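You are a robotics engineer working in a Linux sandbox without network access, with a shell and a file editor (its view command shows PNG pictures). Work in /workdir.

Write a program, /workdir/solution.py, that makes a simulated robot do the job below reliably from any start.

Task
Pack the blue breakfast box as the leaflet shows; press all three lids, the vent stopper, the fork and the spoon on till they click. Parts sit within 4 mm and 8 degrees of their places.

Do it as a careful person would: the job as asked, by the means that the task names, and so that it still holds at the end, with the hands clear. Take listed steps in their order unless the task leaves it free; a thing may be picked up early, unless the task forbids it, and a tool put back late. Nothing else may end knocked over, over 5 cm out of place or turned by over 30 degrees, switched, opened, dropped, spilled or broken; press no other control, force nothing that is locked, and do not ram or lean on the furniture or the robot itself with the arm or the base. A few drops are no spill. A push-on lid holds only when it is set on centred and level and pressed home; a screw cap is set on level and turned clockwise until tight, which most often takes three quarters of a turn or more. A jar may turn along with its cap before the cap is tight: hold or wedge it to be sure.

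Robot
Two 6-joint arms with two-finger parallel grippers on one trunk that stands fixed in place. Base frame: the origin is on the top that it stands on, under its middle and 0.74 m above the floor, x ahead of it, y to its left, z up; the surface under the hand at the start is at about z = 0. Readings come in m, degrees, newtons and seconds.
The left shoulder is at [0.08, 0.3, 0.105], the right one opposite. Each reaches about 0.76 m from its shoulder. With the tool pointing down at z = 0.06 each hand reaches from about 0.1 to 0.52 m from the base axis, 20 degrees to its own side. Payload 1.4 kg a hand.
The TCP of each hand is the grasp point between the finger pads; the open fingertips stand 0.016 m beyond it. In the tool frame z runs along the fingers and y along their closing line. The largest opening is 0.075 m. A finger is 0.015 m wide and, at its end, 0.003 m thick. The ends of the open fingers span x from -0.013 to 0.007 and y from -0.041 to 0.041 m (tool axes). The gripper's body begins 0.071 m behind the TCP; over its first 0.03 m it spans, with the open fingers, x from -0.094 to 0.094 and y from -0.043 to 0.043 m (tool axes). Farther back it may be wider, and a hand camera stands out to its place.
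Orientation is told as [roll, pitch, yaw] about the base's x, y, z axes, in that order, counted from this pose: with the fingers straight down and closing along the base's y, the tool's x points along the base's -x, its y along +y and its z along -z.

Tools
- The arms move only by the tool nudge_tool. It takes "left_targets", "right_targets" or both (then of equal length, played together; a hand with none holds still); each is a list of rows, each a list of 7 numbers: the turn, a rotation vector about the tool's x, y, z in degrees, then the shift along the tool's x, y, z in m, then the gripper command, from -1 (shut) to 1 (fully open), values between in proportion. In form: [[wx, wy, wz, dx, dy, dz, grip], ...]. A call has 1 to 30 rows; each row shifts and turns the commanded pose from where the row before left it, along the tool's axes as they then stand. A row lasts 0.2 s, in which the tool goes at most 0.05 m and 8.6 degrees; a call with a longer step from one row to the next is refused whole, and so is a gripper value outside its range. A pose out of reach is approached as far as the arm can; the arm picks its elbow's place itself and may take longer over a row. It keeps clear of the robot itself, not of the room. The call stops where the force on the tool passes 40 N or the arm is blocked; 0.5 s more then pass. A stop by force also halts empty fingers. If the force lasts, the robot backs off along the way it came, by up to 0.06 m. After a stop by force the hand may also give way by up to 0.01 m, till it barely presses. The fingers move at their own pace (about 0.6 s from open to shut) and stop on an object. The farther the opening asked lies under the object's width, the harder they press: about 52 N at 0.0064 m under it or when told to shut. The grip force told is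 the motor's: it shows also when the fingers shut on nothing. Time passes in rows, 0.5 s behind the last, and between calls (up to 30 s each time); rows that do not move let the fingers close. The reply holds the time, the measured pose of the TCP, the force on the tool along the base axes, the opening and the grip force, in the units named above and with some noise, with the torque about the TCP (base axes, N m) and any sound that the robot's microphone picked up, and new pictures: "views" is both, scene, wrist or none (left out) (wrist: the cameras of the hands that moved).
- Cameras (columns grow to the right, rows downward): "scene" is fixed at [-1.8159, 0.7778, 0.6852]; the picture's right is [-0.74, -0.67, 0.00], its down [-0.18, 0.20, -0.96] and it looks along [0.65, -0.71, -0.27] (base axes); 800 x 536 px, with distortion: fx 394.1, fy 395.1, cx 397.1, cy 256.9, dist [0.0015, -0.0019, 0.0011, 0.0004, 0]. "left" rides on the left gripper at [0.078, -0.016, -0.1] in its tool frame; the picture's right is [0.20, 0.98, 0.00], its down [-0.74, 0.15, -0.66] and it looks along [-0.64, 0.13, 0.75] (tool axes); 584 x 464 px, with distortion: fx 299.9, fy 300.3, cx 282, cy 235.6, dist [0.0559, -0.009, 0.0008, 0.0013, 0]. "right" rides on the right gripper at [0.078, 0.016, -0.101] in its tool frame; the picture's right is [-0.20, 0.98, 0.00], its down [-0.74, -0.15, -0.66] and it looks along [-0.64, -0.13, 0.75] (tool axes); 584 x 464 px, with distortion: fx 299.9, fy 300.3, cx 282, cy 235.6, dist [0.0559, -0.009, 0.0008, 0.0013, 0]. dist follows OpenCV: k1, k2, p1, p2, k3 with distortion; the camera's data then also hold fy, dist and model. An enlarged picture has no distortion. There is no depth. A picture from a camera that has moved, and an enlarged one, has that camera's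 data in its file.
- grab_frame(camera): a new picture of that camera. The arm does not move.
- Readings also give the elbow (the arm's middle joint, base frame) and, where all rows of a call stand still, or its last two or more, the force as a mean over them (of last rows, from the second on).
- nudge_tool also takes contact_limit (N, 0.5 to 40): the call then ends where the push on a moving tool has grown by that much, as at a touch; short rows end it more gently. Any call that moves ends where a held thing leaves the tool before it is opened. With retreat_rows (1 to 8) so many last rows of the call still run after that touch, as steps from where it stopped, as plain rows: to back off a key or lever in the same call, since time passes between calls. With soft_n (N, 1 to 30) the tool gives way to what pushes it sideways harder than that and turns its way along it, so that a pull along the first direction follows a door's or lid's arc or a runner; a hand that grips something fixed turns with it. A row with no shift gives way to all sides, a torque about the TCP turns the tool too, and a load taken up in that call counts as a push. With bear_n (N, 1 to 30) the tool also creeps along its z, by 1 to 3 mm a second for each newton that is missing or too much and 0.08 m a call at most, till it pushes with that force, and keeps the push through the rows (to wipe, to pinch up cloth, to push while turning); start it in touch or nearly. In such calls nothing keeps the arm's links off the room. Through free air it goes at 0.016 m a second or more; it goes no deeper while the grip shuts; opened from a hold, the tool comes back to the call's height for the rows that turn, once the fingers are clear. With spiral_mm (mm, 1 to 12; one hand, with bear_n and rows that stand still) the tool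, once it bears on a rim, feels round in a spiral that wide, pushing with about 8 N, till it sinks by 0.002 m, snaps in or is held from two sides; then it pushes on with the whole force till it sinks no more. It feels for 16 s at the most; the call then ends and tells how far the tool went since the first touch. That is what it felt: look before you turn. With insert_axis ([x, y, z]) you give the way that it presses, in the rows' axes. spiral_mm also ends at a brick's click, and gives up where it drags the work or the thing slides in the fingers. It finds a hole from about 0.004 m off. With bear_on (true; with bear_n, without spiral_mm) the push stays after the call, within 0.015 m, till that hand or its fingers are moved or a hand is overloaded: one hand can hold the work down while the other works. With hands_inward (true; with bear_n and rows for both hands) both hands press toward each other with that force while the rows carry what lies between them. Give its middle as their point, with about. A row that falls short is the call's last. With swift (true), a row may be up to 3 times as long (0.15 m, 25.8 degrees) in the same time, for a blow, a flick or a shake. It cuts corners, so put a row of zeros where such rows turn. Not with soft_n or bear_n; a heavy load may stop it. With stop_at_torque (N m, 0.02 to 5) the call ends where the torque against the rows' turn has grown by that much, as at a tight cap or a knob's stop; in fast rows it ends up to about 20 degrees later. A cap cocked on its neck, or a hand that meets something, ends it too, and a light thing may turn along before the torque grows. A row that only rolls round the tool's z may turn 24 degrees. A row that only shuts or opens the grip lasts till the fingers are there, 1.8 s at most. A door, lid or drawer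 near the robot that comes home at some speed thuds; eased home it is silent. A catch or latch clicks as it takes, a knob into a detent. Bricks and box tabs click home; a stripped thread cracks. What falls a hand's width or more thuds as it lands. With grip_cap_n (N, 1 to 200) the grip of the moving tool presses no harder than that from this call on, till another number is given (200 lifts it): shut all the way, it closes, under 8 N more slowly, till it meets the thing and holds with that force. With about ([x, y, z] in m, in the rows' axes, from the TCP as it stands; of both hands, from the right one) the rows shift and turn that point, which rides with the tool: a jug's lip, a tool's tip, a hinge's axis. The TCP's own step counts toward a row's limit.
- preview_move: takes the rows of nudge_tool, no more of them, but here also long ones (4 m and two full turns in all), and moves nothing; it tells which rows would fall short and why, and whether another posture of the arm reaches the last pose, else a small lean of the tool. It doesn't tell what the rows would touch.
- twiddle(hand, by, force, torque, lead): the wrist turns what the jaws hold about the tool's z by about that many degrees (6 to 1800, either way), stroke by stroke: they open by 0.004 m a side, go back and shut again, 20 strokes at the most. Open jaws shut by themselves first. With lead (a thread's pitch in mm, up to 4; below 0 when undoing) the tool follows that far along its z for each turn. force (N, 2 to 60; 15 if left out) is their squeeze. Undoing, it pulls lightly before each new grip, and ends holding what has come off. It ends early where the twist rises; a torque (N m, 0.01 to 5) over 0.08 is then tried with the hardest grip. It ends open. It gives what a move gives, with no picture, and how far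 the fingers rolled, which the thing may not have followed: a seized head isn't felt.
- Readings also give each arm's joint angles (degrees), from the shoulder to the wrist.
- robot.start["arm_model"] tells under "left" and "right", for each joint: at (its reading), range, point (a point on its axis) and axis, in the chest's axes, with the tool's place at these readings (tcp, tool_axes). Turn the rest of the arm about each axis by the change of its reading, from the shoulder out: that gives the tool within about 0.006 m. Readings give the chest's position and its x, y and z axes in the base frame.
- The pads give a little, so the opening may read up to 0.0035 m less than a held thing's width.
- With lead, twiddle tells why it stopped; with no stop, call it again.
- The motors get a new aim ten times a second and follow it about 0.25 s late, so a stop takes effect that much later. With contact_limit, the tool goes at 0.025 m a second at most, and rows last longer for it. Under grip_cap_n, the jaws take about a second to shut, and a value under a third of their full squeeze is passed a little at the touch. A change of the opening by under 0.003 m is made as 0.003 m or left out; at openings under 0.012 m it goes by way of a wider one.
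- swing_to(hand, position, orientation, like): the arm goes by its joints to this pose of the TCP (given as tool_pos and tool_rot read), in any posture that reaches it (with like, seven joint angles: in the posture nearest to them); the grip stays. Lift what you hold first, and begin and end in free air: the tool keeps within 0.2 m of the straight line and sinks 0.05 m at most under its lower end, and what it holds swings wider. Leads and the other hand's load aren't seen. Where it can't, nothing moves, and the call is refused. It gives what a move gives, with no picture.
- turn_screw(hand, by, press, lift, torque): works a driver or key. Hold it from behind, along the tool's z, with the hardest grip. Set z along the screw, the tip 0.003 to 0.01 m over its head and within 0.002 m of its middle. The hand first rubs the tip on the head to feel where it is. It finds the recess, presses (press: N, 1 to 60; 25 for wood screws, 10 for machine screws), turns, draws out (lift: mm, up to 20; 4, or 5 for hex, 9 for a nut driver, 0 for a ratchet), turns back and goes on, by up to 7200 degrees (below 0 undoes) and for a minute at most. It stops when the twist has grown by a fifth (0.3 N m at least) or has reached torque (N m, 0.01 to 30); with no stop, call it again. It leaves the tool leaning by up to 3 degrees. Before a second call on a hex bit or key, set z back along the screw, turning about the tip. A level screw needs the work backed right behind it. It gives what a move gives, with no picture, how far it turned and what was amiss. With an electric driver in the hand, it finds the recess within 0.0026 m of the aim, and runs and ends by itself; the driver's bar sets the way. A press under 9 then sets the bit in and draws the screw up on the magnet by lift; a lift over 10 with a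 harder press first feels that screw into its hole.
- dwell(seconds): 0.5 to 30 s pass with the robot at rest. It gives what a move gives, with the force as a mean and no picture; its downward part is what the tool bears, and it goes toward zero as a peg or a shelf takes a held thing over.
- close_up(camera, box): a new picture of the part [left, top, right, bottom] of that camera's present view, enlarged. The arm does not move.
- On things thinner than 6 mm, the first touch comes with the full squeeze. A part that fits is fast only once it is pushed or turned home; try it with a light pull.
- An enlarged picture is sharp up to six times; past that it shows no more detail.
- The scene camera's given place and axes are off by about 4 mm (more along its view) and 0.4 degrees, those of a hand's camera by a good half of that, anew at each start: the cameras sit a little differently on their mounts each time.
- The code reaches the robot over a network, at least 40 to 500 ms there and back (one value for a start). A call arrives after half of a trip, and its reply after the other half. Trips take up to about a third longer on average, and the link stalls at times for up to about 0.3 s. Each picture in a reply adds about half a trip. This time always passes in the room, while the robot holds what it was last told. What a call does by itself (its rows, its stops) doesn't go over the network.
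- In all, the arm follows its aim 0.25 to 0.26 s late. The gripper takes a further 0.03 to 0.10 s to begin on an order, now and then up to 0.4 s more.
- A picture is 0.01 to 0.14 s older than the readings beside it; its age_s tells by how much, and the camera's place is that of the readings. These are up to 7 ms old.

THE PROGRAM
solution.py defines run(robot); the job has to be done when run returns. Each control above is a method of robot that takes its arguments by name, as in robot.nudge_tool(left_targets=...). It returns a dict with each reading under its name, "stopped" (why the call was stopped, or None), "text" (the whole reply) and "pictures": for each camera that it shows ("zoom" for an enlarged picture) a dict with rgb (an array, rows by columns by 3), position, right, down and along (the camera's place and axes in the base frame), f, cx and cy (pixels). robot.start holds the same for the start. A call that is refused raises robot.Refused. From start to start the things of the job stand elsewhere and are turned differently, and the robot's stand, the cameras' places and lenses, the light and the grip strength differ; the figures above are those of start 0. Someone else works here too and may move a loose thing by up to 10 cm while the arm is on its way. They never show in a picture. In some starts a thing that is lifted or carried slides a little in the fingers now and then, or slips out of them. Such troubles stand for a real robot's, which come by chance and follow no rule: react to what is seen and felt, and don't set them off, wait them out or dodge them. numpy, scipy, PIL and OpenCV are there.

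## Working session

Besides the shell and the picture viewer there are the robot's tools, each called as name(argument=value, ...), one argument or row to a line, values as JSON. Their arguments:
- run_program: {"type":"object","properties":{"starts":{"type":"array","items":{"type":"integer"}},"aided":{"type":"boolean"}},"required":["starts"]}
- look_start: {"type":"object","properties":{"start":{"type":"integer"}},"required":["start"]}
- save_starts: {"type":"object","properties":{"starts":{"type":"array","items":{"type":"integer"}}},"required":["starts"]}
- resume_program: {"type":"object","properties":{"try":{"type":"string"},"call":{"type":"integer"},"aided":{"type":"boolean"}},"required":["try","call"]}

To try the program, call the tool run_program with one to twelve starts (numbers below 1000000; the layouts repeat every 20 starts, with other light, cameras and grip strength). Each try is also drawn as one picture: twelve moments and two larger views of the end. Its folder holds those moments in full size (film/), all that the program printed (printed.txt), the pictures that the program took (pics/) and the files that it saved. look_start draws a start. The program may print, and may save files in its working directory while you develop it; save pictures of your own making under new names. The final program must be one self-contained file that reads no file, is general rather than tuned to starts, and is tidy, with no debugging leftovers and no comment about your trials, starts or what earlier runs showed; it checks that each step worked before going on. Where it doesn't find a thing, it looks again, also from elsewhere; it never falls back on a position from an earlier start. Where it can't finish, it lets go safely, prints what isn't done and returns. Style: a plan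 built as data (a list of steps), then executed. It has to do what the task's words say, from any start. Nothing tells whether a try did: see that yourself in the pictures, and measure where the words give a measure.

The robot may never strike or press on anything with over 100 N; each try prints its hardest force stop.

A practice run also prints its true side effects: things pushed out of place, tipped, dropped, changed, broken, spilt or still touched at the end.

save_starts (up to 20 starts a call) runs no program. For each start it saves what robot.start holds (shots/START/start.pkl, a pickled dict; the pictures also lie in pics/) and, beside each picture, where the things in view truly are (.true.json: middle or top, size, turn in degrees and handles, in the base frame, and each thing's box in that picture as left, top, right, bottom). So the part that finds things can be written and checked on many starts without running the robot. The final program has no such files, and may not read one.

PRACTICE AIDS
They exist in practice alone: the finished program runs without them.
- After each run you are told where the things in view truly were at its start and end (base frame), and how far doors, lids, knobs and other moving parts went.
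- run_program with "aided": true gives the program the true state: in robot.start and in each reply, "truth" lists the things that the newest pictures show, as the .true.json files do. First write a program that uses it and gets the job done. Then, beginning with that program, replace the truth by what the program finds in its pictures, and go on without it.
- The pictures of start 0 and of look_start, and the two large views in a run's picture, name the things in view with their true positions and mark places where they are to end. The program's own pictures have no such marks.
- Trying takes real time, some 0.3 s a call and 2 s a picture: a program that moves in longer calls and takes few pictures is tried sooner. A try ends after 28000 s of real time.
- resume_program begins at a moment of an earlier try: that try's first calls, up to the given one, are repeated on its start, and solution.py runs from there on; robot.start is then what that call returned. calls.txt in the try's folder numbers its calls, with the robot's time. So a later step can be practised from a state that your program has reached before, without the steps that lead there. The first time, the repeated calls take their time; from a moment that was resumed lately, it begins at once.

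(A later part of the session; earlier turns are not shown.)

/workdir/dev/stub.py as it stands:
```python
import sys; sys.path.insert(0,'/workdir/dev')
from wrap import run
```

run_program(
  starts=[100,101,102,103,104,105,106,107,108,109,110,111],
)

```text
start 100: the program ran to its end; ended at 1166 s after 557 calls; force stops 0; side effects: none; picture: runs/063_start100/film.png
truly, at the start (base frame, m): blue breakfast box middle [0.306, -0.043, 0.028], turned -97.0 degrees; long divider middle [0.404, 0.128, 0.033], turned -90.0 degrees; short divider middle [0.259, 0.13, 0.033], turned 0.0 degrees; green dip pot middle [0.135, 0.151, 0.018], turned -166.0 degrees; red dip pot middle [0.234, 0.295, 0.028], turned -90.0 degrees; toasted sandwich middle [0.501, 0.359, 0.024], turned -55.0 degrees; toasted sandwich middle [0.173, 0.007, 0.016], turned -111.0 degrees; green pot lid middle [0.314, 0.21, 0.015], turned -90.0 degrees; red pot lid middle [0.291, 0.379, 0.015], turned -117.0 degrees; box lid middle [0.461, -0.399, 0.026], turned -171.0 degrees; orange vent stopper middle [0.163, -0.28, 0.009], turned -146.0 degrees; orange fork middle [0.234, -0.309, 0.023], turned -90.0 degrees; orange spoon middle [0.294, -0.308, 0.023], turned -90.0 degrees; black packing board middle [0.344, -0.355, 0.009], turned -90.0 degrees; grey packing board middle [0.344, 0.235, 0.013], turned -90.0 degrees; leaflet middle [0.609, -0.066, 0.133], turned -91.0 degrees
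truly, at the end (base frame, m): blue breakfast box middle [0.305, -0.045, 0.028], turned -98.0 degrees; long divider middle [0.302, -0.067, 0.027], turned -98.0 degrees; toasted sandwich middle [0.283, -0.004, 0.02], turned -98.0 degrees; red pot lid middle [0.267, -0.099, 0.037], turned 115.0 degrees; box lid middle [0.305, -0.045, 0.064], turned -98.0 degrees; orange vent stopper middle [0.295, -0.119, 0.063], turned 77.0 degrees; orange fork middle [0.263, -0.039, 0.068], turned -97.0 degrees; orange spoon middle [0.348, -0.051, 0.068], turned -97.0 degrees; napkin middle [0.326, -0.62, 0.024], its own corners [[0.333, -0.635, 0.001], [0.389, -0.701, 0.005], [0.402, -0.629, 0.031], [0.207, -0.533, 0.003]], 23% lying open; black packing board middle [0.344, -0.355, 0.009], turned -90.0 degrees; grey packing board middle [0.344, 0.235, 0.013], turned -90.0 degrees

start 101: the program ran to its end; ended at 1063 s after 544 calls; force stops 0; side effects: none; picture: runs/063_start101/film.png
truly, at the start (base frame, m): blue breakfast box middle [0.326, 0.015, 0.028], turned -97.0 degrees; long divider middle [0.404, 0.228, 0.033], turned -90.0 degrees; green dip pot middle [0.24, 0.146, 0.021], turned -1.0 degrees; red dip pot middle [0.234, 0.395, 0.028], turned -90.0 degrees; toasted sandwich middle [0.159, 0.455, 0.016], turned -91.0 degrees; toasted sandwich middle [0.519, 0.322, 0.021], turned -109.0 degrees; green pot lid middle [0.314, 0.31, 0.015], turned -90.0 degrees; red pot lid middle [0.144, 0.194, 0.005], turned 165.0 degrees; box lid middle [0.404, -0.225, 0.026], turned -90.0 degrees; orange fork middle [0.234, -0.209, 0.023], turned -90.0 degrees; orange spoon middle [0.294, -0.208, 0.023], turned -90.0 degrees; grey packing board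 middle [0.344, 0.335, 0.013], turned -90.0 degrees; black packing board middle [0.344, -0.255, 0.009], turned -90.0 degrees; napkin middle [0.326, -0.52, 0.024], its own corners [[0.333, -0.535, 0.001], [0.389, -0.601, 0.005], [0.402, -0.529, 0.031], [0.207, -0.433, 0.003]], 23% lying open; leaflet middle [0.596, 0.04, 0.133], turned -90.0 degrees
truly, at the end (base frame, m): blue breakfast box middle [0.323, 0.014, 0.028], turned -97.0 degrees; long divider middle [0.321, -0.007, 0.027], turned -97.0 degrees; toasted sandwich middle [0.355, 0.047, 0.02], turned 83.0 degrees; green pot lid middle [0.346, -0.047, 0.037], turned -144.0 degrees; box lid middle [0.323, 0.014, 0.064], turned -97.0 degrees; orange vent stopper middle [0.314, -0.059, 0.063], turned 105.0 degrees; orange fork middle [0.281, 0.02, 0.068], turned -97.0 degrees; orange spoon middle [0.366, 0.01, 0.068], turned -97.0 degrees; napkin middle [0.326, -0.52, 0.024], its own corners [[0.333, -0.535, 0.001], [0.389, -0.601, 0.005], [0.402, -0.529, 0.031], [0.207, -0.433, 0.003]], 23% lying open; grey packing board middle [0.344, 0.335, 0.013], turned -90.0 degrees; black packing board middle [0.344, -0.255, 0.009], turned -90.0 degrees

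start 102: the program ran to its end; ended at 897 s after 482 calls; force stops 0; side effects: none; picture: runs/063_start102/film.png
truly, at the start (base frame, m): blue breakfast box middle [0.327, -0.044, 0.028], turned -98.0 degrees; long divider middle [0.404, 0.128, 0.033], turned -90.0 degrees; short divider middle [0.259, 0.13, 0.033], turned 0.0 degrees; green dip pot middle [0.151, 0.164, 0.018], turned 115.0 degrees; red dip pot middle [0.234, 0.295, 0.028], turned -90.0 degrees; toasted sandwich middle [0.34, 0.293, 0.026], turned 19.0 degrees; toasted sandwich middle [0.181, 0.005, 0.016], turned -160.0 degrees; green pot lid middle [0.314, 0.21, 0.015], turned -90.0 degrees; red pot lid middle [0.332, 0.384, 0.015], turned -77.0 degrees; box lid middle [0.381, -0.314, 0.026], turned -94.0 degrees; orange fork middle [0.212, -0.285, 0.023], turned -94.0 degrees; orange spoon middle [0.272, -0.289, 0.023], turned -94.0 degrees; grey packing board middle [0.344, 0.235, 0.013], turned -90.0 degrees; black packing board middle [0.319, -0.339, 0.009], turned -94.0 degrees; leaflet middle [0.6, -0.051, 0.133], turned -90.0 degrees; napkin middle [0.326, -0.62, 0.024], its own corners [[0.333, -0.635, 0.001], [0.389, -0.701, 0.005], [0.402, -0.629, 0.031], [0.207, -0.533, 0.003]], 23% lying open
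truly, at the end (base frame, m): blue breakfast box middle [0.327, -0.047, 0.028], turned -99.0 degrees; long divider middle [0.323, -0.069, 0.027], turned -99.0 degrees; toasted sandwich middle [0.306, -0.007, 0.02], turned -98.0 degrees; red pot lid middle [0.288, -0.1, 0.037], turned 168.0 degrees; box lid middle [0.327, -0.047, 0.064], turned -98.0 degrees; orange vent stopper middle [0.316, -0.121, 0.063], turned -115.0 degrees; orange fork middle [0.284, -0.041, 0.068], turned -98.0 degrees; orange spoon middle [0.369, -0.053, 0.068], turned -99.0 degrees; napkin middle [0.326, -0.62, 0.024], its own corners [[0.333, -0.635, 0.001], [0.389, -0.701, 0.005], [0.402, -0.629, 0.031], [0.207, -0.533, 0.003]], 23% lying open; black packing board middle [0.319, -0.339, 0.009], turned -94.0 degrees; grey packing board middle [0.344, 0.235, 0.013], turned -90.0 degrees

start 103: the program ran to its end; ended at 1121 s after 564 calls; force stops 0; side effects: none; picture: runs/063_start103/film.png
truly, at the start (base frame, m): blue breakfast box middle [0.281, -0.025, 0.028], turned -107.0 degrees; long divider middle [0.354, 0.178, 0.033], turned -90.0 degrees; short divider middle [0.209, 0.18, 0.033], turned 0.0 degrees; green dip pot middle [0.382, 0.473, 0.021], turned 175.0 degrees; red dip pot middle [0.184, 0.345, 0.028], turned -90.0 degrees; toasted sandwich middle [0.405, 0.367, 0.026], turned -7.0 degrees; toasted sandwich middle [0.373, 0.291, 0.026], turned -170.0 degrees; red pot lid middle [0.131, 0.182, 0.012], turned 78.0 degrees; box lid middle [0.342, -0.275, 0.026], turned -88.0 degrees; orange fork middle [0.172, -0.264, 0.023], turned -88.0 degrees; orange spoon middle [0.232, -0.262, 0.023], turned -88.0 degrees; grey packing board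 middle [0.294, 0.285, 0.013], turned -90.0 degrees; black packing board middle [0.283, -0.307, 0.009], turned -88.0 degrees; leaflet middle [0.566, -0.034, 0.133], turned -91.0 degrees; napkin middle [0.276, -0.57, 0.024], its own corners [[0.283, -0.585, 0.001], [0.339, -0.651, 0.005], [0.352, -0.579, 0.031], [0.157, -0.483, 0.003]], 23% lying open
truly, at the end (base frame, m): blue breakfast box middle [0.281, -0.025, 0.028], turned -107.0 degrees; long divider middle [0.275, -0.045, 0.027], turned -107.0 degrees; green dip pot middle [0.292, -0.087, 0.022], turned -118.0 degrees; toasted sandwich middle [0.267, 0.02, 0.02], turned -107.0 degrees; toasted sandwich middle [0.318, 0.004, 0.02], turned -107.0 degrees; box lid middle [0.281, -0.025, 0.064], turned -107.0 degrees; orange vent stopper middle [0.26, -0.095, 0.063], turned 66.0 degrees; orange fork middle [0.24, -0.011, 0.068], turned -107.0 degrees; orange spoon middle [0.323, -0.037, 0.068], turned -107.0 degrees; napkin middle [0.276, -0.57, 0.024], its own corners [[0.283, -0.585, 0.001], [0.339, -0.651, 0.005], [0.352, -0.579, 0.031], [0.157, -0.483, 0.003]], 23% lying open; black packing board middle [0.283, -0.307, 0.009], turned -88.0 degrees; grey packing board middle [0.294, 0.285, 0.013], turned -90.0 degrees

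start 104: the program ran to its end; ended at 963 s after 554 calls; force stops 0; side effects: none; picture: runs/063_start104/film.png
truly, at the start (base frame, m): blue breakfast box middle [0.322, 0.031, 0.028], turned -73.0 degrees; long divider middle [0.404, 0.228, 0.033], turned -90.0 degrees; short divider middle [0.259, 0.23, 0.033], turned 0.0 degrees; green dip pot middle [0.233, 0.189, 0.028], turned -86.0 degrees; toasted sandwich middle [0.451, 0.381, 0.026], turned -62.0 degrees; toasted sandwich middle [0.306, 0.483, 0.026], turned -41.0 degrees; green pot lid middle [0.314, 0.31, 0.015], turned -90.0 degrees; box lid middle [0.404, -0.225, 0.026], turned -90.0 degrees; orange vent stopper middle [0.446, -0.073, 0.009], turned -44.0 degrees; grey packing board middle [0.344, 0.335, 0.013], turned -90.0 degrees; black packing board middle [0.344, -0.255, 0.009], turned -90.0 degrees; napkin middle [0.326, -0.52, 0.024], its own corners [[0.333, -0.535, 0.001], [0.389, -0.601, 0.005], [0.402, -0.529, 0.031], [0.207, -0.433, 0.003]], 23% lying open; leaflet middle [0.617, 0.02, 0.133], turned -91.0 degrees; blue cooling board middle [0.384, -0.27, -0.264], turned -90.0 degrees; black parts board middle [0.384, 0.35, -0.271], turned -90.0 degrees
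truly, at the end (base frame, m): blue breakfast box middle [0.322, 0.029, 0.028], turned -73.0 degrees; long divider middle [0.328, 0.008, 0.027], turned -73.0 degrees; toasted sandwich middle [0.338, 0.073, 0.02], turned 108.0 degrees; toasted sandwich middle [0.286, 0.057, 0.02], turned 108.0 degrees; green pot lid middle [0.368, -0.017, 0.037], turned 167.0 degrees; box lid middle [0.322, 0.029, 0.064], turned -73.0 degrees; orange vent stopper middle [0.344, -0.042, 0.063], turned -178.0 degrees; orange fork middle [0.281, 0.017, 0.068], turned -73.0 degrees; orange spoon middle [0.363, 0.042, 0.068], turned -73.0 degrees; napkin middle [0.326, -0.52, 0.024], its own corners [[0.333, -0.535, 0.001], [0.389, -0.601, 0.005], [0.402, -0.529, 0.031], [0.207, -0.433, 0.003]], 23% lying open; grey packing board middle [0.344, 0.335, 0.013], turned -90.0 degrees; black packing board middle [0.344, -0.255, 0.009], turned -90.0 degrees

start 105: the program ran to its end; ended at 1039 s after 518 calls; force stops 0; side effects: none; picture: runs/063_start105/film.png
truly, at the start (base frame, m): blue breakfast box middle [0.341, -0.057, 0.028], turned -98.0 degrees; long divider middle [0.404, 0.128, 0.033], turned -90.0 degrees; short divider middle [0.259, 0.13, 0.033], turned 0.0 degrees; green dip pot middle [0.385, 0.295, 0.028], turned -43.0 degrees; red dip pot middle [0.234, 0.295, 0.028], turned -90.0 degrees; toasted sandwich middle [0.484, 0.338, 0.026], turned 50.0 degrees; toasted sandwich middle [0.334, 0.4, 0.023], turned -78.0 degrees; green pot lid middle [0.314, 0.21, 0.015], turned -90.0 degrees; red pot lid middle [0.134, 0.182, 0.005], turned -126.0 degrees; box lid middle [0.378, -0.319, 0.026], turned -88.0 degrees; orange vent stopper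 middle [0.186, -0.492, 0.019], turned 122.0 degrees; orange fork middle [0.207, -0.31, 0.023], turned -88.0 degrees; orange spoon middle [0.267, -0.307, 0.023], turned -88.0 degrees; grey packing board middle [0.344, 0.235, 0.013], turned -90.0 degrees; black packing board middle [0.319, -0.352, 0.009], turned -88.0 degrees; leaflet middle [0.607, -0.068, 0.133], turned -87.0 degrees
truly, at the end (base frame, m): blue breakfast box middle [0.341, -0.06, 0.028], turned -99.0 degrees; long divider middle [0.338, -0.081, 0.027], turned -99.0 degrees; green dip pot middle [0.362, -0.122, 0.022], turned 161.0 degrees; toasted sandwich middle [0.374, -0.027, 0.02], turned -99.0 degrees; toasted sandwich middle [0.32, -0.021, 0.02], turned 81.0 degrees; box lid middle [0.341, -0.06, 0.064], turned -99.0 degrees; orange vent stopper middle [0.33, -0.133, 0.063], turned -143.0 degrees; orange fork middle [0.299, -0.053, 0.068], turned -99.0 degrees; orange spoon middle [0.384, -0.066, 0.068], turned -99.0 degrees; napkin middle [0.326, -0.62, 0.024], its own corners [[0.333, -0.635, 0.001], [0.389, -0.701, 0.005], [0.402, -0.629, 0.031], [0.207, -0.533, 0.003]], 23% lying open; black packing board middle [0.319, -0.352, 0.009], turned -88.0 degrees; grey packing board middle [0.344, 0.235, 0.013], turned -90.0 degrees

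start 106: the program ran to its end; ended at 934 s after 769 calls; force stops 0; side effects: none; picture: runs/063_start106/film.png
truly, at the start (base frame, m): blue breakfast box middle [0.286, 0.203, 0.028], turned -90.0 degrees; long divider middle [0.354, 0.378, 0.033], turned -90.0 degrees; short divider middle [0.209, 0.38, 0.033], turned 0.0 degrees; green dip pot middle [0.101, 0.532, 0.018], turned 6.0 degrees; red dip pot middle [0.184, 0.545, 0.028], turned -90.0 degrees; toasted sandwich middle [0.461, 0.559, 0.023], turned 127.0 degrees; toasted sandwich middle [0.358, 0.567, 0.026], turned -105.0 degrees; green pot lid middle [0.264, 0.46, 0.015], turned -90.0 degrees; red pot lid middle [0.397, 0.431, 0.015], turned -2.0 degrees; box lid middle [0.391, -0.117, 0.026], turned 167.0 degrees; orange fork middle [0.172, -0.039, 0.023], turned -93.0 degrees; orange spoon middle [0.231, -0.042, 0.023], turned -93.0 degrees; napkin middle [0.276, -0.37, 0.024], its own corners [[0.283, -0.385, 0.001], [0.339, -0.451, 0.005], [0.352, -0.379, 0.031], [0.157, -0.283, 0.003]], 23% lying open; grey packing board middle [0.294, 0.485, 0.013], turned -90.0 degrees; black packing board middle [0.279, -0.091, 0.009], turned -93.0 degrees
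truly, at the end (base frame, m): blue breakfast box middle [0.286, 0.203, 0.028], turned -90.0 degrees; long divider middle [0.286, 0.204, 0.023], turned 179.0 degrees; short divider middle [0.209, 0.38, 0.033], turned 0.0 degrees; green dip pot middle [0.101, 0.532, 0.018], turned 6.0 degrees; red dip pot middle [0.184, 0.545, 0.028], turned -90.0 degrees; toasted sandwich middle [0.461, 0.559, 0.023], turned 127.0 degrees; toasted sandwich middle [0.358, 0.567, 0.026], turned -105.0 degrees; green pot lid middle [0.264, 0.46, 0.015], turned -90.0 degrees; red pot lid middle [0.397, 0.431, 0.015], turned -2.0 degrees; box lid middle [0.391, -0.117, 0.026], turned 167.0 degrees; orange fork middle [0.172, -0.039, 0.023], turned -93.0 degrees; orange spoon middle [0.231, -0.042, 0.023], turned -93.0 degrees; grey packing board middle [0.294, 0.485, 0.013], turned -90.0 degrees; napkin middle [0.276, -0.37, 0.024], its own corners [[0.283, -0.385, 0.001], [0.339, -0.451, 0.005], [0.352, -0.379, 0.031], [0.157, -0.283, 0.003]], 23% lying open
Stopped, as the long divider does not go into its place. Not done: long divider, short divider, red pot, green pot, red pot lid, green pot lid, first sandwich, second sandwich, box lid, stopper, fork, spoon

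start 107: the program ran to its end; ended at 910 s after 445 calls; force stops 0; side effects: none; picture: runs/063_start107/film.png
truly, at the start (base frame, m): blue breakfast box middle [0.305, 0.029, 0.028], turned -91.0 degrees; long divider middle [0.404, 0.228, 0.033], turned -90.0 degrees; green dip pot middle [0.436, 0.117, 0.018], turned 69.0 degrees; red dip pot middle [0.234, 0.395, 0.028], turned -90.0 degrees; toasted sandwich middle [0.404, 0.295, 0.026], turned -135.0 degrees; toasted sandwich middle [0.344, 0.469, 0.026], turned -10.0 degrees; green pot lid middle [0.314, 0.31, 0.015], turned -90.0 degrees; red pot lid middle [0.039, 0.113, 0.005], turned -37.0 degrees; box lid middle [0.404, -0.225, 0.026], turned -90.0 degrees; orange fork middle [0.234, -0.209, 0.023], turned -90.0 degrees; orange spoon middle [0.294, -0.208, 0.023], turned -90.0 degrees; grey packing board middle [0.344, 0.335, 0.013], turned -90.0 degrees; black packing board middle [0.344, -0.255, 0.009], turned -90.0 degrees; napkin middle [0.326, -0.52, 0.024], its own corners [[0.333, -0.535, 0.001], [0.389, -0.601, 0.005], [0.402, -0.529, 0.031], [0.207, -0.433, 0.003]], 23% lying open; leaflet middle [0.609, 0.065, 0.133], turned -89.0 degrees
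truly, at the end (base frame, m): blue breakfast box middle [0.306, 0.029, 0.028], turned -91.0 degrees; long divider middle [0.306, 0.007, 0.027], turned -91.0 degrees; green dip pot middle [0.334, -0.03, 0.022], turned 49.0 degrees; toasted sandwich middle [0.334, 0.067, 0.02], turned 89.0 degrees; toasted sandwich middle [0.28, 0.066, 0.02], turned -91.0 degrees; green pot lid middle [0.334, -0.03, 0.037], turned -166.0 degrees; box lid middle [0.306, 0.029, 0.064], turned -92.0 degrees; orange vent stopper middle [0.304, -0.045, 0.063], turned -96.0 degrees; orange fork middle [0.263, 0.031, 0.068], turned -92.0 degrees; orange spoon middle [0.349, 0.029, 0.068], turned -92.0 degrees; napkin middle [0.326, -0.52, 0.024], its own corners [[0.333, -0.535, 0.001], [0.389, -0.601, 0.005], [0.402, -0.529, 0.031], [0.207, -0.433, 0.003]], 23% lying open; grey packing board middle [0.344, 0.335, 0.013], turned -90.0 degrees; black packing board middle [0.344, -0.255, 0.009], turned -90.0 degrees

start 108: the program ran to its end; ended at 790 s after 467 calls; force stops 0; side effects: none; picture: runs/063_start108/film.png
truly, at the start (base frame, m): blue breakfast box middle [0.301, -0.072, 0.028], turned -95.0 degrees; long divider middle [0.404, 0.128, 0.033], turned -90.0 degrees; short divider middle [0.259, 0.13, 0.033], turned 0.0 degrees; green dip pot middle [0.385, 0.397, 0.024], turned 157.0 degrees; red dip pot middle [0.234, 0.295, 0.028], turned -90.0 degrees; toasted sandwich middle [0.22, 0.391, 0.025], turned 165.0 degrees; toasted sandwich middle [0.493, 0.198, 0.026], turned 165.0 degrees; green pot lid middle [0.314, 0.21, 0.015], turned -90.0 degrees; red pot lid middle [0.189, 0.091, 0.011], turned 85.0 degrees; box lid middle [0.384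, -0.321, 0.026], turned -91.0 degrees; orange fork middle [0.214, -0.303, 0.023], turned -91.0 degrees; orange spoon middle [0.274, -0.304, 0.023], turned -91.0 degrees; grey packing board middle [0.344, 0.235, 0.013], turned -90.0 degrees; black packing board middle [0.324, -0.351, 0.009], turned -91.0 degrees; leaflet middle [0.596, -0.06, 0.133], turned -90.0 degrees; napkin middle [0.326, -0.62, 0.024], its own corners [[0.333, -0.635, 0.001], [0.389, -0.701, 0.005], [0.402, -0.629, 0.031], [0.207, -0.533, 0.003]], 23% lying open
truly, at the end (base frame, m): blue breakfast box middle [0.299, -0.072, 0.028], turned -95.0 degrees; long divider middle [0.297, -0.094, 0.027], turned -95.0 degrees; green dip pot middle [0.325, -0.133, 0.022], turned 47.0 degrees; toasted sandwich middle [0.329, -0.038, 0.02], turned 86.0 degrees; box lid middle [0.299, -0.072, 0.064], turned -95.0 degrees; orange vent stopper middle [0.293, -0.146, 0.063], turned 93.0 degrees; orange fork middle [0.256, -0.068, 0.068], turned -94.0 degrees; orange spoon middle [0.342, -0.075, 0.068], turned -95.0 degrees; napkin middle [0.326, -0.62, 0.024], its own corners [[0.333, -0.635, 0.001], [0.389, -0.701, 0.005], [0.402, -0.629, 0.031], [0.207, -0.533, 0.003]], 23% lying open; black packing board middle [0.324, -0.351, 0.009], turned -91.0 degrees; grey packing board middle [0.344, 0.235, 0.013], turned -90.0 degrees

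start 109: the program ran to its end; ended at 963 s after 518 calls; force stops 0; side effects: none; picture: runs/063_start109/film.png
truly, at the start (base frame, m): blue breakfast box middle [0.334, -0.075, 0.028], turned -84.0 degrees; long divider middle [0.404, 0.128, 0.033], turned -90.0 degrees; short divider middle [0.259, 0.13, 0.033], turned 0.0 degrees; green dip pot middle [0.31, 0.072, 0.024], turned 130.0 degrees; red dip pot middle [0.234, 0.295, 0.028], turned -90.0 degrees; toasted sandwich middle [0.139, 0.161, 0.016], turned 44.0 degrees; toasted sandwich middle [0.342, 0.306, 0.026], turned -93.0 degrees; red pot lid middle [0.416, 0.279, 0.015], turned -73.0 degrees; box lid middle [0.404, -0.325, 0.026], turned -90.0 degrees; orange fork middle [0.234, -0.309, 0.023], turned -90.0 degrees; orange spoon middle [0.294, -0.308, 0.023], turned -90.0 degrees; grey packing board middle [0.344, 0.235, 0.013], turned -90.0 degrees; black packing board middle [0.344, -0.355, 0.009], turned -90.0 degrees; leaflet middle [0.612, -0.042, 0.133], turned -88.0 degrees; napkin middle [0.326, -0.62, 0.024], its own corners [[0.333, -0.635, 0.001], [0.389, -0.701, 0.005], [0.402, -0.629, 0.031], [0.207, -0.533, 0.003]], 23% lying open
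truly, at the end (base frame, m): blue breakfast box middle [0.335, -0.075, 0.028], turned -84.0 degrees; long divider middle [0.337, -0.097, 0.027], turned -83.0 degrees; toasted sandwich middle [0.303, -0.041, 0.02], turned -83.0 degrees; red pot lid middle [0.309, -0.135, 0.037], turned 70.0 degrees; box lid middle [0.335, -0.075, 0.064], turned -84.0 degrees; orange vent stopper middle [0.343, -0.148, 0.063], turned -29.0 degrees; orange fork middle [0.292, -0.079, 0.068], turned -84.0 degrees; orange spoon middle [0.377, -0.069, 0.068], turned -83.0 degrees; napkin middle [0.326, -0.62, 0.024], its own corners [[0.333, -0.635, 0.001], [0.389, -0.701, 0.005], [0.402, -0.629, 0.031], [0.207, -0.533, 0.003]], 23% lying open; black packing board middle [0.344, -0.355, 0.009], turned -90.0 degrees; grey packing board middle [0.344, 0.235, 0.013], turned -90.0 degrees

start 110: the program ran to its end; ended at 890 s after 482 calls; force stops 0; side effects: none; picture: runs/063_start110/film.png
truly, at the start (base frame, m): blue breakfast box middle [0.333, -0.009, 0.028], turned -91.0 degrees; long divider middle [0.404, 0.178, 0.033], turned -90.0 degrees; short divider middle [0.259, 0.18, 0.033], turned 0.0 degrees; green dip pot middle [0.175, 0.222, 0.023], turned -60.0 degrees; red dip pot middle [0.234, 0.345, 0.028], turned -90.0 degrees; toasted sandwich middle [0.48, 0.363, 0.026], turned -103.0 degrees; toasted sandwich middle [0.34, 0.355, 0.026], turned -24.0 degrees; red pot lid middle [0.196, 0.132, 0.011], turned 121.0 degrees; box lid middle [0.392, -0.255, 0.026], turned -94.0 degrees; orange fork middle [0.224, -0.228, 0.023], turned -94.0 degrees; orange spoon middle [0.284, -0.232, 0.023], turned -94.0 degrees; grey packing board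 middle [0.344, 0.285, 0.013], turned -90.0 degrees; black packing board middle [0.331, -0.281, 0.009], turned -94.0 degrees; napkin middle [0.326, -0.57, 0.024], its own corners [[0.333, -0.585, 0.001], [0.389, -0.651, 0.005], [0.402, -0.579, 0.031], [0.207, -0.483, 0.003]], 23% lying open; leaflet middle [0.602, 0.003, 0.133], turned -89.0 degrees; black parts board middle [0.384, 0.3, -0.271], turned -90.0 degrees
truly, at the end (base frame, m): blue breakfast box middle [0.333, -0.011, 0.028], turned -91.0 degrees; long divider middle [0.332, -0.032, 0.027], turned -91.0 degrees; toasted sandwich middle [0.305, 0.027, 0.02], turned -91.0 degrees; toasted sandwich middle [0.36, 0.028, 0.02], turned -90.0 degrees; box lid middle [0.333, -0.011, 0.064], turned -91.0 degrees; orange vent stopper middle [0.332, -0.085, 0.063], turned -94.0 degrees; orange fork middle [0.29, -0.009, 0.068], turned -91.0 degrees; orange spoon middle [0.376, -0.011, 0.068], turned -91.0 degrees; napkin middle [0.326, -0.57, 0.024], its own corners [[0.333, -0.585, 0.001], [0.389, -0.651, 0.005], [0.402, -0.579, 0.031], [0.207, -0.483, 0.003]], 23% lying open; black packing board middle [0.331, -0.281, 0.009], turned -94.0 degrees; grey packing board middle [0.344, 0.285, 0.013], turned -90.0 degrees

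start 111: the program ran to its end; ended at 1078 s after 571 calls; force stops 1, the hardest at 40 N; side effects: none; picture: runs/063_start111/film.png
truly, at the start (base frame, m): blue breakfast box middle [0.343, -0.059, 0.028], turned -98.0 degrees; long divider middle [0.404, 0.128, 0.033], turned -90.0 degrees; green dip pot middle [0.165, 0.127, 0.018], turned -106.0 degrees; red dip pot middle [0.234, 0.295, 0.028], turned -90.0 degrees; toasted sandwich middle [0.278, 0.374, 0.026], turned -165.0 degrees; toasted sandwich middle [0.475, 0.237, 0.026], turned -1.0 degrees; green pot lid middle [0.314, 0.21, 0.015], turned -90.0 degrees; red pot lid middle [0.115, -0.054, 0.005], turned -138.0 degrees; box lid middle [0.394, -0.329, 0.026], turned -93.0 degrees; orange fork middle [0.225, -0.305, 0.023], turned -93.0 degrees; orange spoon middle [0.285, -0.307, 0.023], turned -93.0 degrees; grey packing board middle [0.344, 0.235, 0.013], turned -90.0 degrees; black packing board middle [0.332, -0.356, 0.009], turned -93.0 degrees; leaflet middle [0.609, -0.047, 0.133], turned -90.0 degrees; napkin middle [0.326, -0.62, 0.024], its own corners [[0.333, -0.635, 0.001], [0.389, -0.701, 0.005], [0.402, -0.629, 0.031], [0.207, -0.533, 0.003]], 23% lying open
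truly, at the end (base frame, m): blue breakfast box middle [0.342, -0.06, 0.028], turned -98.0 degrees; long divider middle [0.339, -0.082, 0.027], turned -98.0 degrees; toasted sandwich middle [0.321, -0.021, 0.02], turned 83.0 degrees; toasted sandwich middle [0.373, -0.028, 0.02], turned -98.0 degrees; box lid middle [0.342, -0.06, 0.064], turned -98.0 degrees; orange vent stopper middle [0.332, -0.133, 0.063], turned -146.0 degrees; orange fork middle [0.3, -0.054, 0.068], turned -98.0 degrees; orange spoon middle [0.385, -0.065, 0.068], turned -98.0 degrees; napkin middle [0.326, -0.62, 0.024], its own corners [[0.333, -0.635, 0.001], [0.389, -0.701, 0.005], [0.402, -0.629, 0.031], [0.207, -0.533, 0.003]], 23% lying open; black packing board middle [0.332, -0.356, 0.009], turned -93.0 degrees; grey packing board middle [0.344, 0.235, 0.013], turned -90.0 degrees
```

View /workdir/runs/063_start106/film.png

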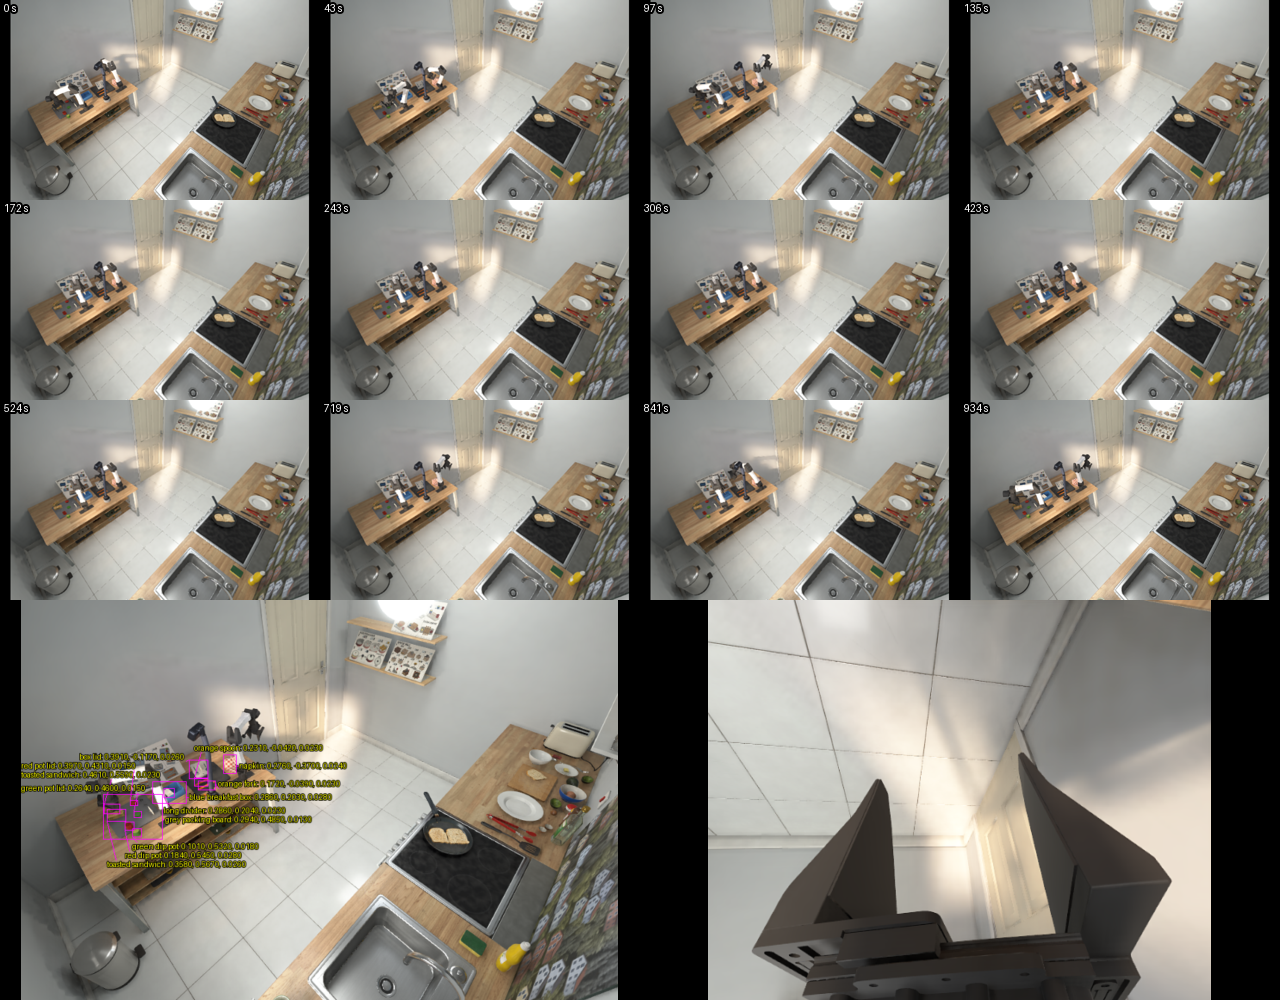

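```bash
cd /workdir; cp solution.py dev/fallback_063.py; ls runs/063_start106 runs/063_start106/pics | head -30; sed -n 1,80p runs/063_start106/calls.txt | cut -c1-220
```

```text
runs/063_start106:
calls.txt
film
film.png
pics
printed.txt
solution.py

runs/063_start106/pics:
000_left.json
000_left.png
000_right.json
000_right.png
000_scene.json
000_scene.png
002_zoom.json
002_zoom.png
005_zoom.json
005_zoom.png
007_zoom.json
007_zoom.png
010_zoom.json
010_zoom.png
014_zoom.json
014_zoom.png
016_zoom.json
016_zoom.png
019_zoom.json
019_zoom.png
021_zoom.json
1 4.3 s nudge_tool
2 4.6 s close_up
3 7.4 s nudge_tool
4 7.8 s close_up
5 10.2 s nudge_tool
6 10.4 s close_up
7 13.4 s nudge_tool
8 13.7 s close_up
9 20.7 s nudge_tool
10 22.1 s nudge_tool
11 22.4 s close_up
12 25.2 s nudge_tool
13 25.5 s close_up
14 27.8 s nudge_tool
15 28.1 s close_up
16 32.3 s nudge_tool
17 32.6 s close_up
18 37.0 s nudge_tool
19 37.4 s close_up
20 40.2 s nudge_tool
21 40.5 s close_up
22 42.8 s nudge_tool
23 43.2 s close_up
24 46.1 s nudge_tool
25 46.4 s close_up
26 53.4 s nudge_tool
27 55.0 s nudge_tool
28 55.3 s close_up
29 58.1 s nudge_tool
30 58.3 s close_up
31 60.7 s nudge_tool
32 61.0 s close_up
33 65.2 s nudge_tool
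34 65.5 s close_up
35 89.9 s nudge_tool
36 96.7 s nudge_tool
37 100.0 s nudge_tool
38 100.3 s close_up
39 102.3 s nudge_tool
40 102.6 s close_up
41 104.0 s nudge_tool
42 105.6 s nudge_tool
43 106.9 s nudge_tool
44 107.9 s nudge_tool
45 109.9 s nudge_tool
46 114.4 s nudge_tool
47 120.9 s nudge_tool
48 121.9 s nudge_tool
49 122.2 s close_up
50 122.7 s close_up
51 124.7 s nudge_tool
52 125.7 s nudge_tool
53 126.0 s close_up
54 126.5 s close_up
55 128.1 s nudge_tool
56 129.2 s nudge_tool
57 130.5 s nudge_tool
58 131.7 s nudge_tool
59 132.9 s nudge_tool
60 133.3 s close_up
61 133.8 s close_up
62 135.3 s nudge_tool
63 135.6 s close_up
64 136.1 s close_up
65 137.9 s nudge_tool
66 138.9 s nudge_tool
67 139.2 s close_up
68 139.8 s close_up
69 141.4 s nudge_tool
70 142.6 s nudge_tool
71 144.1 s nudge_tool
72 145.3 s nudge_tool
73 146.5 s nudge_tool
74 146.8 s close_up
75 147.3 s close_up
76 148.9 s nudge_tool
77 149.2 s close_up
78 149.7 s close_up
79 151.7 s nudge_tool
80 152.8 s nudge_tool
```

```bash
cd /workdir; cat dev/sh.py; ./py sh.py 063_start106 38 40 49 50 53 54 60 61 63 64 74 75
```

```text
"""sh.py run n1 n2 ... : shows the program's pictures (numbers as in the log, from 1)"""
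import sys,glob,cv2,numpy as np
run=sys.argv[1]; fs=sorted(glob.glob(f'/workdir/runs/{run}/pics/*zoom.png'),key=lambda f:int(f.split('/')[-1].split('_')[0]))
import rec,pickle
fs=fs[int('zoom' in pickle.load(open(f'/workdir/runs/{run}/calls.pkl','rb'))['pictures']):]
ims=[]
for a in sys.argv[2:]:
    im=cv2.imread(fs[int(a)-1]); im=cv2.resize(im,(584,464),interpolation=cv2.INTER_AREA); cv2.putText(im,a,(8,24),0,0.8,(0,255,255),2); ims.append(im)
c=3 if len(ims)>4 else 2
while len(ims)%c: ims.append(ims[0]*0)
out=np.vstack([np.hstack(ims[i:i+c]) for i in range(0,len(ims),c)])
if out.shape[1]>1500: out=cv2.resize(out,None,fx=1500/out.shape[1],fy=1500/out.shape[1],interpolation=cv2.INTER_AREA)
cv2.imwrite('/workdir/v/a.png',out)Traceback (most recent call last):
  File "/workdir/dev/sh.py", line 5, in <module>
    fs=fs[int('zoom' in pickle.load(open(f'/workdir/runs/{run}/calls.pkl','rb'))['pictures']):]
                                    ~~~~^^^^^^^^^^^^^^^^^^^^^^^^^^^^^^^^^^^^^^^
FileNotFoundError: [Errno 2] No such file or directory: '/workdir/runs/063_start106/calls.pkl'
```

```bash
cd /workdir; cat > dev/sp.py <<'EOF'
"""sp.py run call1 call2 ... : shows the pictures by call number"""
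import sys,cv2,numpy as np
run=sys.argv[1]; ims=[]
for a in sys.argv[2:]:
    im=cv2.imread(f'/workdir/runs/{run}/pics/{int(a):03d}_zoom.png'); im=cv2.resize(im,(584,464),interpolation=cv2.INTER_AREA); cv2.putText(im,a,(8,24),0,0.8,(0,255,255),2); ims.append(im)
c=3 if len(ims)>4 else 2
while len(ims)%c: ims.append(ims[0]*0)
out=np.vstack([np.hstack(ims[i:i+c]) for i in range(0,len(ims),c)])
if out.shape[1]>1500: out=cv2.resize(out,None,fx=1500/out.shape[1],fy=1500/out.shape[1],interpolation=cv2.INTER_AREA)
cv2.imwrite('/workdir/v/a.png',out)
EOF
./py sp.py 063_start106 38 40 49 50 53 54 60 61 63
```

```text
[ WARN:0@0.006] global loadsave.cpp:275 findDecoder imread_('/workdir/runs/063_start106/pics/038_zoom.png'): can't open/read file: check file path/integrity
Traceback (most recent call last):
  File "/workdir/dev/sp.py", line 5, in <module>
    im=cv2.imread(f'/workdir/runs/{run}/pics/{int(a):03d}_zoom.png'); im=cv2.resize(im,(584,464),interpolation=cv2.INTER_AREA); cv2.putText(im,a,(8,24),0,0.8,(0,255,255),2); ims.append(im)
                                                                         ~~~~~~~~~~^^^^^^^^^^^^^^^^^^^^^^^^^^^^^^^^^^^^^^^^^^^
cv2.error: OpenCV(4.12.0) /io/opencv/modules/imgproc/src/resize.cpp:4208: error: (-215:Assertion failed) !ssize.empty() in function 'resize'
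```

View /workdir/v/a.png

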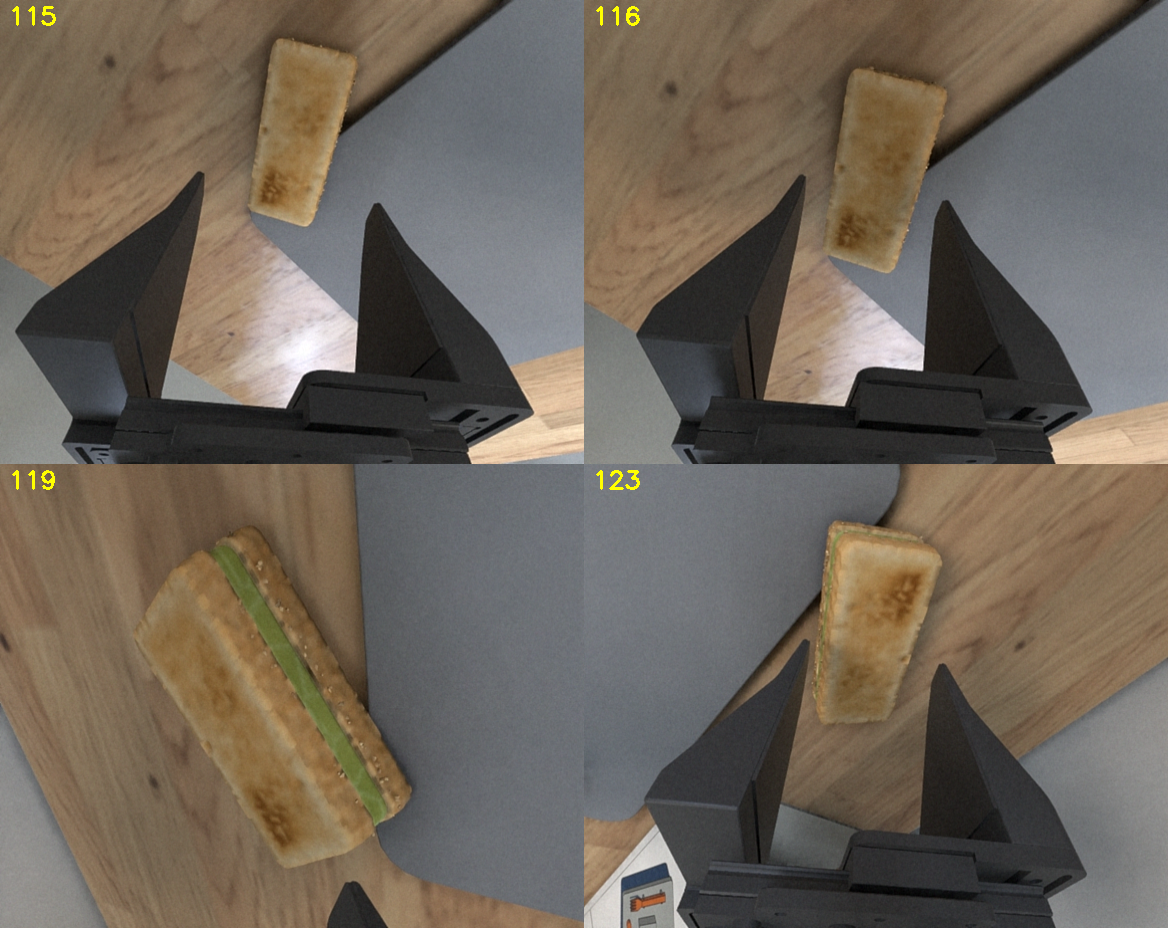

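```bash
cd /workdir; ls runs/063_start106/pics | grep zoom.png | sort -n | tr '\n' ' ' | sed 's/_zoom.png//g' | cut -c1-900; grep -c close_up runs/063_start106/calls.txt; ls runs/063_start106/pics | grep -c zoom.png
```

```text
002 005 007 010 014 016 019 021 024 026 029 031 035 037 040 042 048 051 063 064 067 068 075 076 079 080 083 084 091 092 094 095 099 100 107 108 114 115 118 119 126 127 129 130 133 134 141 142 144 145 149 150 156 157 163 164 167 168 175 176 178 179 182 183 190 191 193 194 197 198 205 206 212 213 216 217 222 223 225 226 230 231 237 238 240 241 244 245 252 253 259 260 263 264 269 270 272 273 277 278 284 285 287 288 291 292 299 300 305 306 309 311 317 318 320 321 324 325 332 333 335 336 339 340 346 347 353 354 357 358 364 365 367 368 371 372 379 380 382 383 386 387 393 394 400 401 404 405 411 412 414 415 418 419 426 427 429 430 433 434 440 441 446 448 451 452 458 459 461 462 465 466 472 473 475 476 480 481 487 488 493 494 497 498 505 506 508 509 512 513 519 520 522 523 526 527 532 533 539 540 543 544 550 551 553 554 557 558 565 566 568 569 572 573 579 580 585 586 589 590 597 598 600 601 604 
306
306
```

```bash
cd /workdir; ./py sp.py 063_start106 48 51 63 64 67 68 75 76 79
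```

```text
(no output)
```

View /workdir/v/a.png

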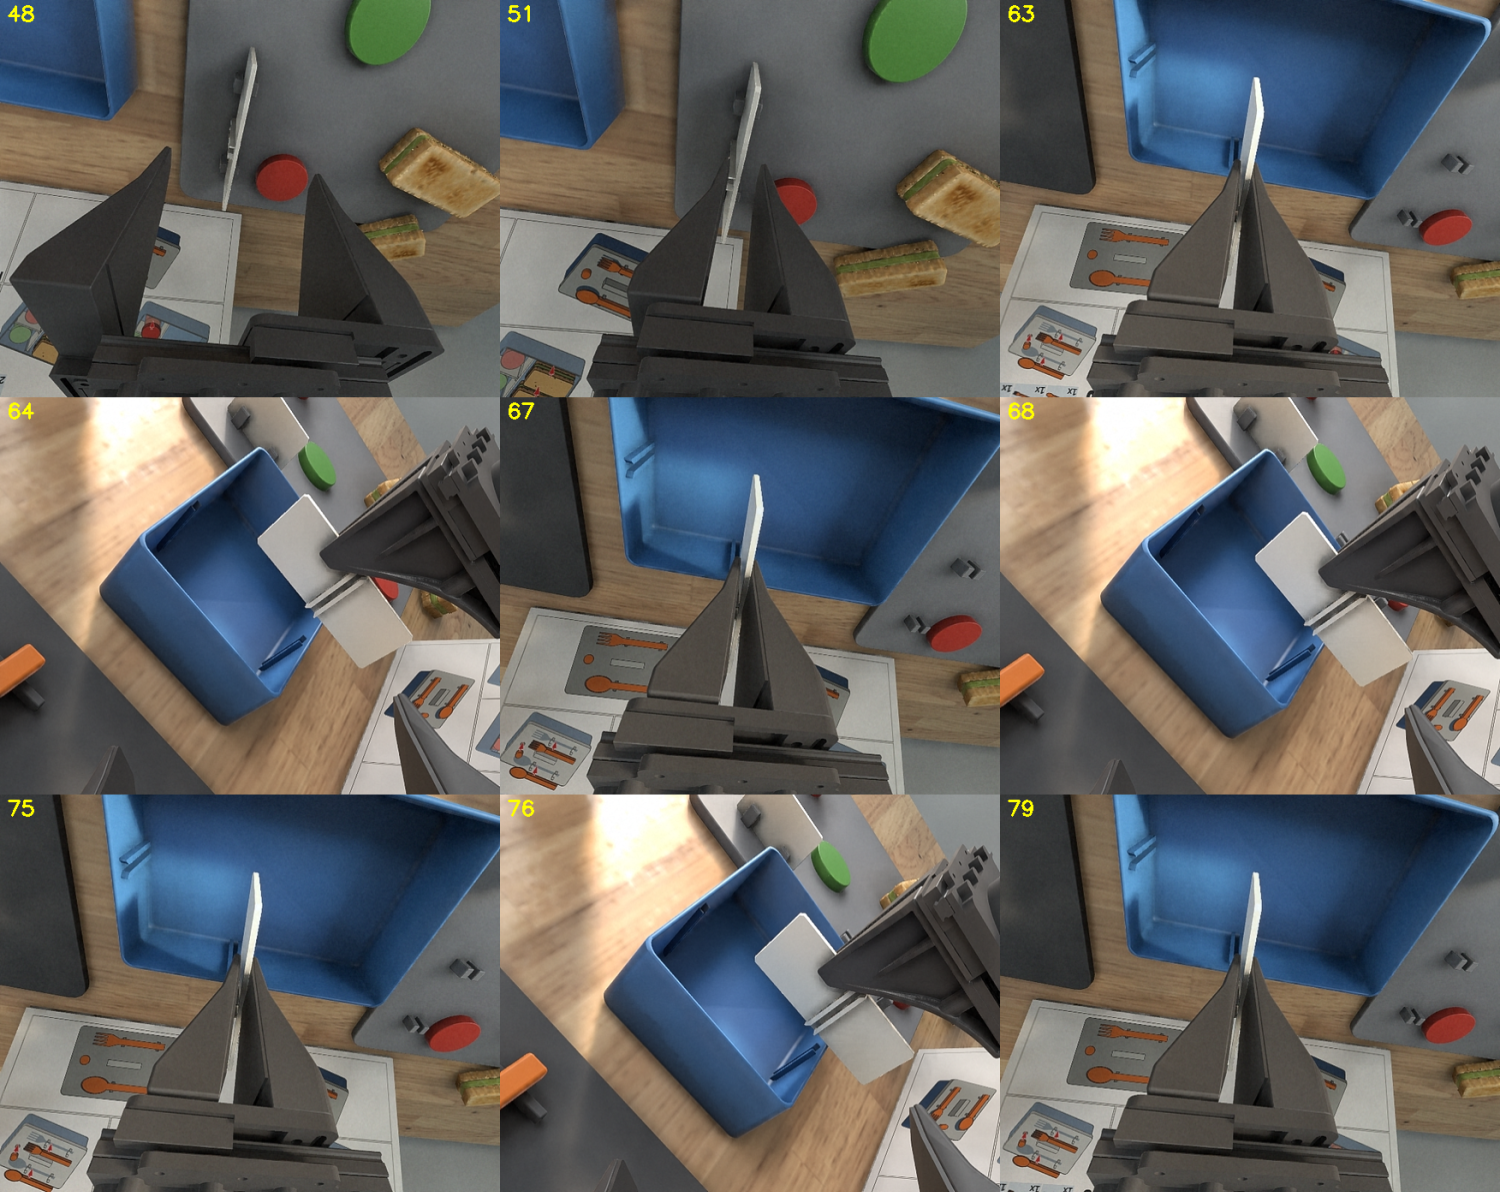

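```bash
cd /workdir; cp dev/stub.py solution.py; cat dev/rec.py; cat dev/rp.py
```

```text
"""Records the robot's replies so that a try can be replayed offline."""
import pickle,glob,cv2,numpy as np
def strip(r):
    r=dict(r); r['pictures']={c:{k:v for k,v in p.items() if k!='rgb'} for c,p in r.get('pictures',{}).items()}; return r
class Rec:
    def __init__(s,robot):
        s._r=robot; s.Refused=robot.Refused; s.start=robot.start; s.f=open('calls.pkl','wb'); pickle.dump(strip(robot.start),s.f); s.n=0; s.npic=0; s.truth=None
    def __getattr__(s,name):
        def call(**k):
            s.n+=1
            try: r=getattr(s._r,name)(**k)
            except s.Refused as e:
                pickle.dump((name,k,str(e)),s.f); s.f.flush(); raise
            if r.get('pictures'): s.npic+=1; s.truth=r.get('truth')
            pickle.dump((name,k,strip(r)),s.f); s.f.flush(); return r
        return call
def load(run):
    out=[]
    with open(run+'/calls.pkl','rb') as f:
        try:
            while True: out.append(pickle.load(f))
        except (EOFError,pickle.UnpicklingError): pass
    files=sorted(glob.glob(run+'/pics/*_zoom.png'),key=lambda f:int(f.split('/')[-1].split('_')[0])); i=int('zoom' in out[0]['pictures'])
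    for name,k,r in out[1:]:
        if isinstance(r,dict) and 'zoom' in r['pictures']:
            r['pictures']['zoom']['file']=files[i] if i<len(files) else None; i+=1
    return out[0],out[1:]
def withrgb(r):
    r=dict(r); r['pictures']={c:dict(p,rgb=cv2.imread(p['file'])[:,:,::-1].copy()) for c,p in r['pictures'].items()}; return r
class End(BaseException): pass
class Replay:
    class Refused(Exception): pass
    def __init__(s,run,stop=None):
        s.start,s.calls=load(run); s.n=0; s.npic=0; s.stop=stop; s.truth=None; s.arms=[]
    def __getattr__(s,name):
        def call(**k):
            if s.n>=len(s.calls) or (s.stop and s.n>=s.stop): raise End()
            if name=='nudge_tool' and s.calls[s.n][0]!=name: return withrgb(dict(next(c[2] for c in s.calls[:s.n][::-1] if c[0]==name),stopped=None))
            while name=='close_up' and s.calls[s.n][0]=='nudge_tool':
                for a in s.arms: a.reply=s.calls[s.n][2]
                s.n+=1
            if name=='nudge_tool':
                for a in s.arms: a.reply=s.calls[s.n][2]
            nm,kk,r=s.calls[s.n]; s.n+=1
            if nm!=name: raise End(f'call {s.n}: {name} but recorded {nm}')
            if isinstance(r,str): raise s.Refused(r)
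            if r.get('pictures'): s.npic+=1; s.truth=r.get('truth')
            return withrgb(r)
        return call
"""Replays a run from one of its saved states."""
from base import *
import wrap as W_
def replay(run,state,stop,out=sys.stdout):
    run='/workdir/runs/'+run; robot=rec.Replay(run,stop); robot.n=state; robot.npic=sum(1 for c in robot.calls[:state] if isinstance(c[2],dict) and c[2].get('pictures'))
    robot.start=next(c[2] for c in robot.calls[:state][::-1] if c[0]=='nudge_tool')
    W_.hook(S,robot,out,False); packer,i=W_.undump(S,robot,f'{run}/state_{state}.pkl')
    robot.arms=packer.arms
    return robot,packer,i
def go(packer,i):
    try:
        for step in PLAN[i:]: packer.do(step)
    except (rec.End,DeadEnd) as e: print('end',e)
```

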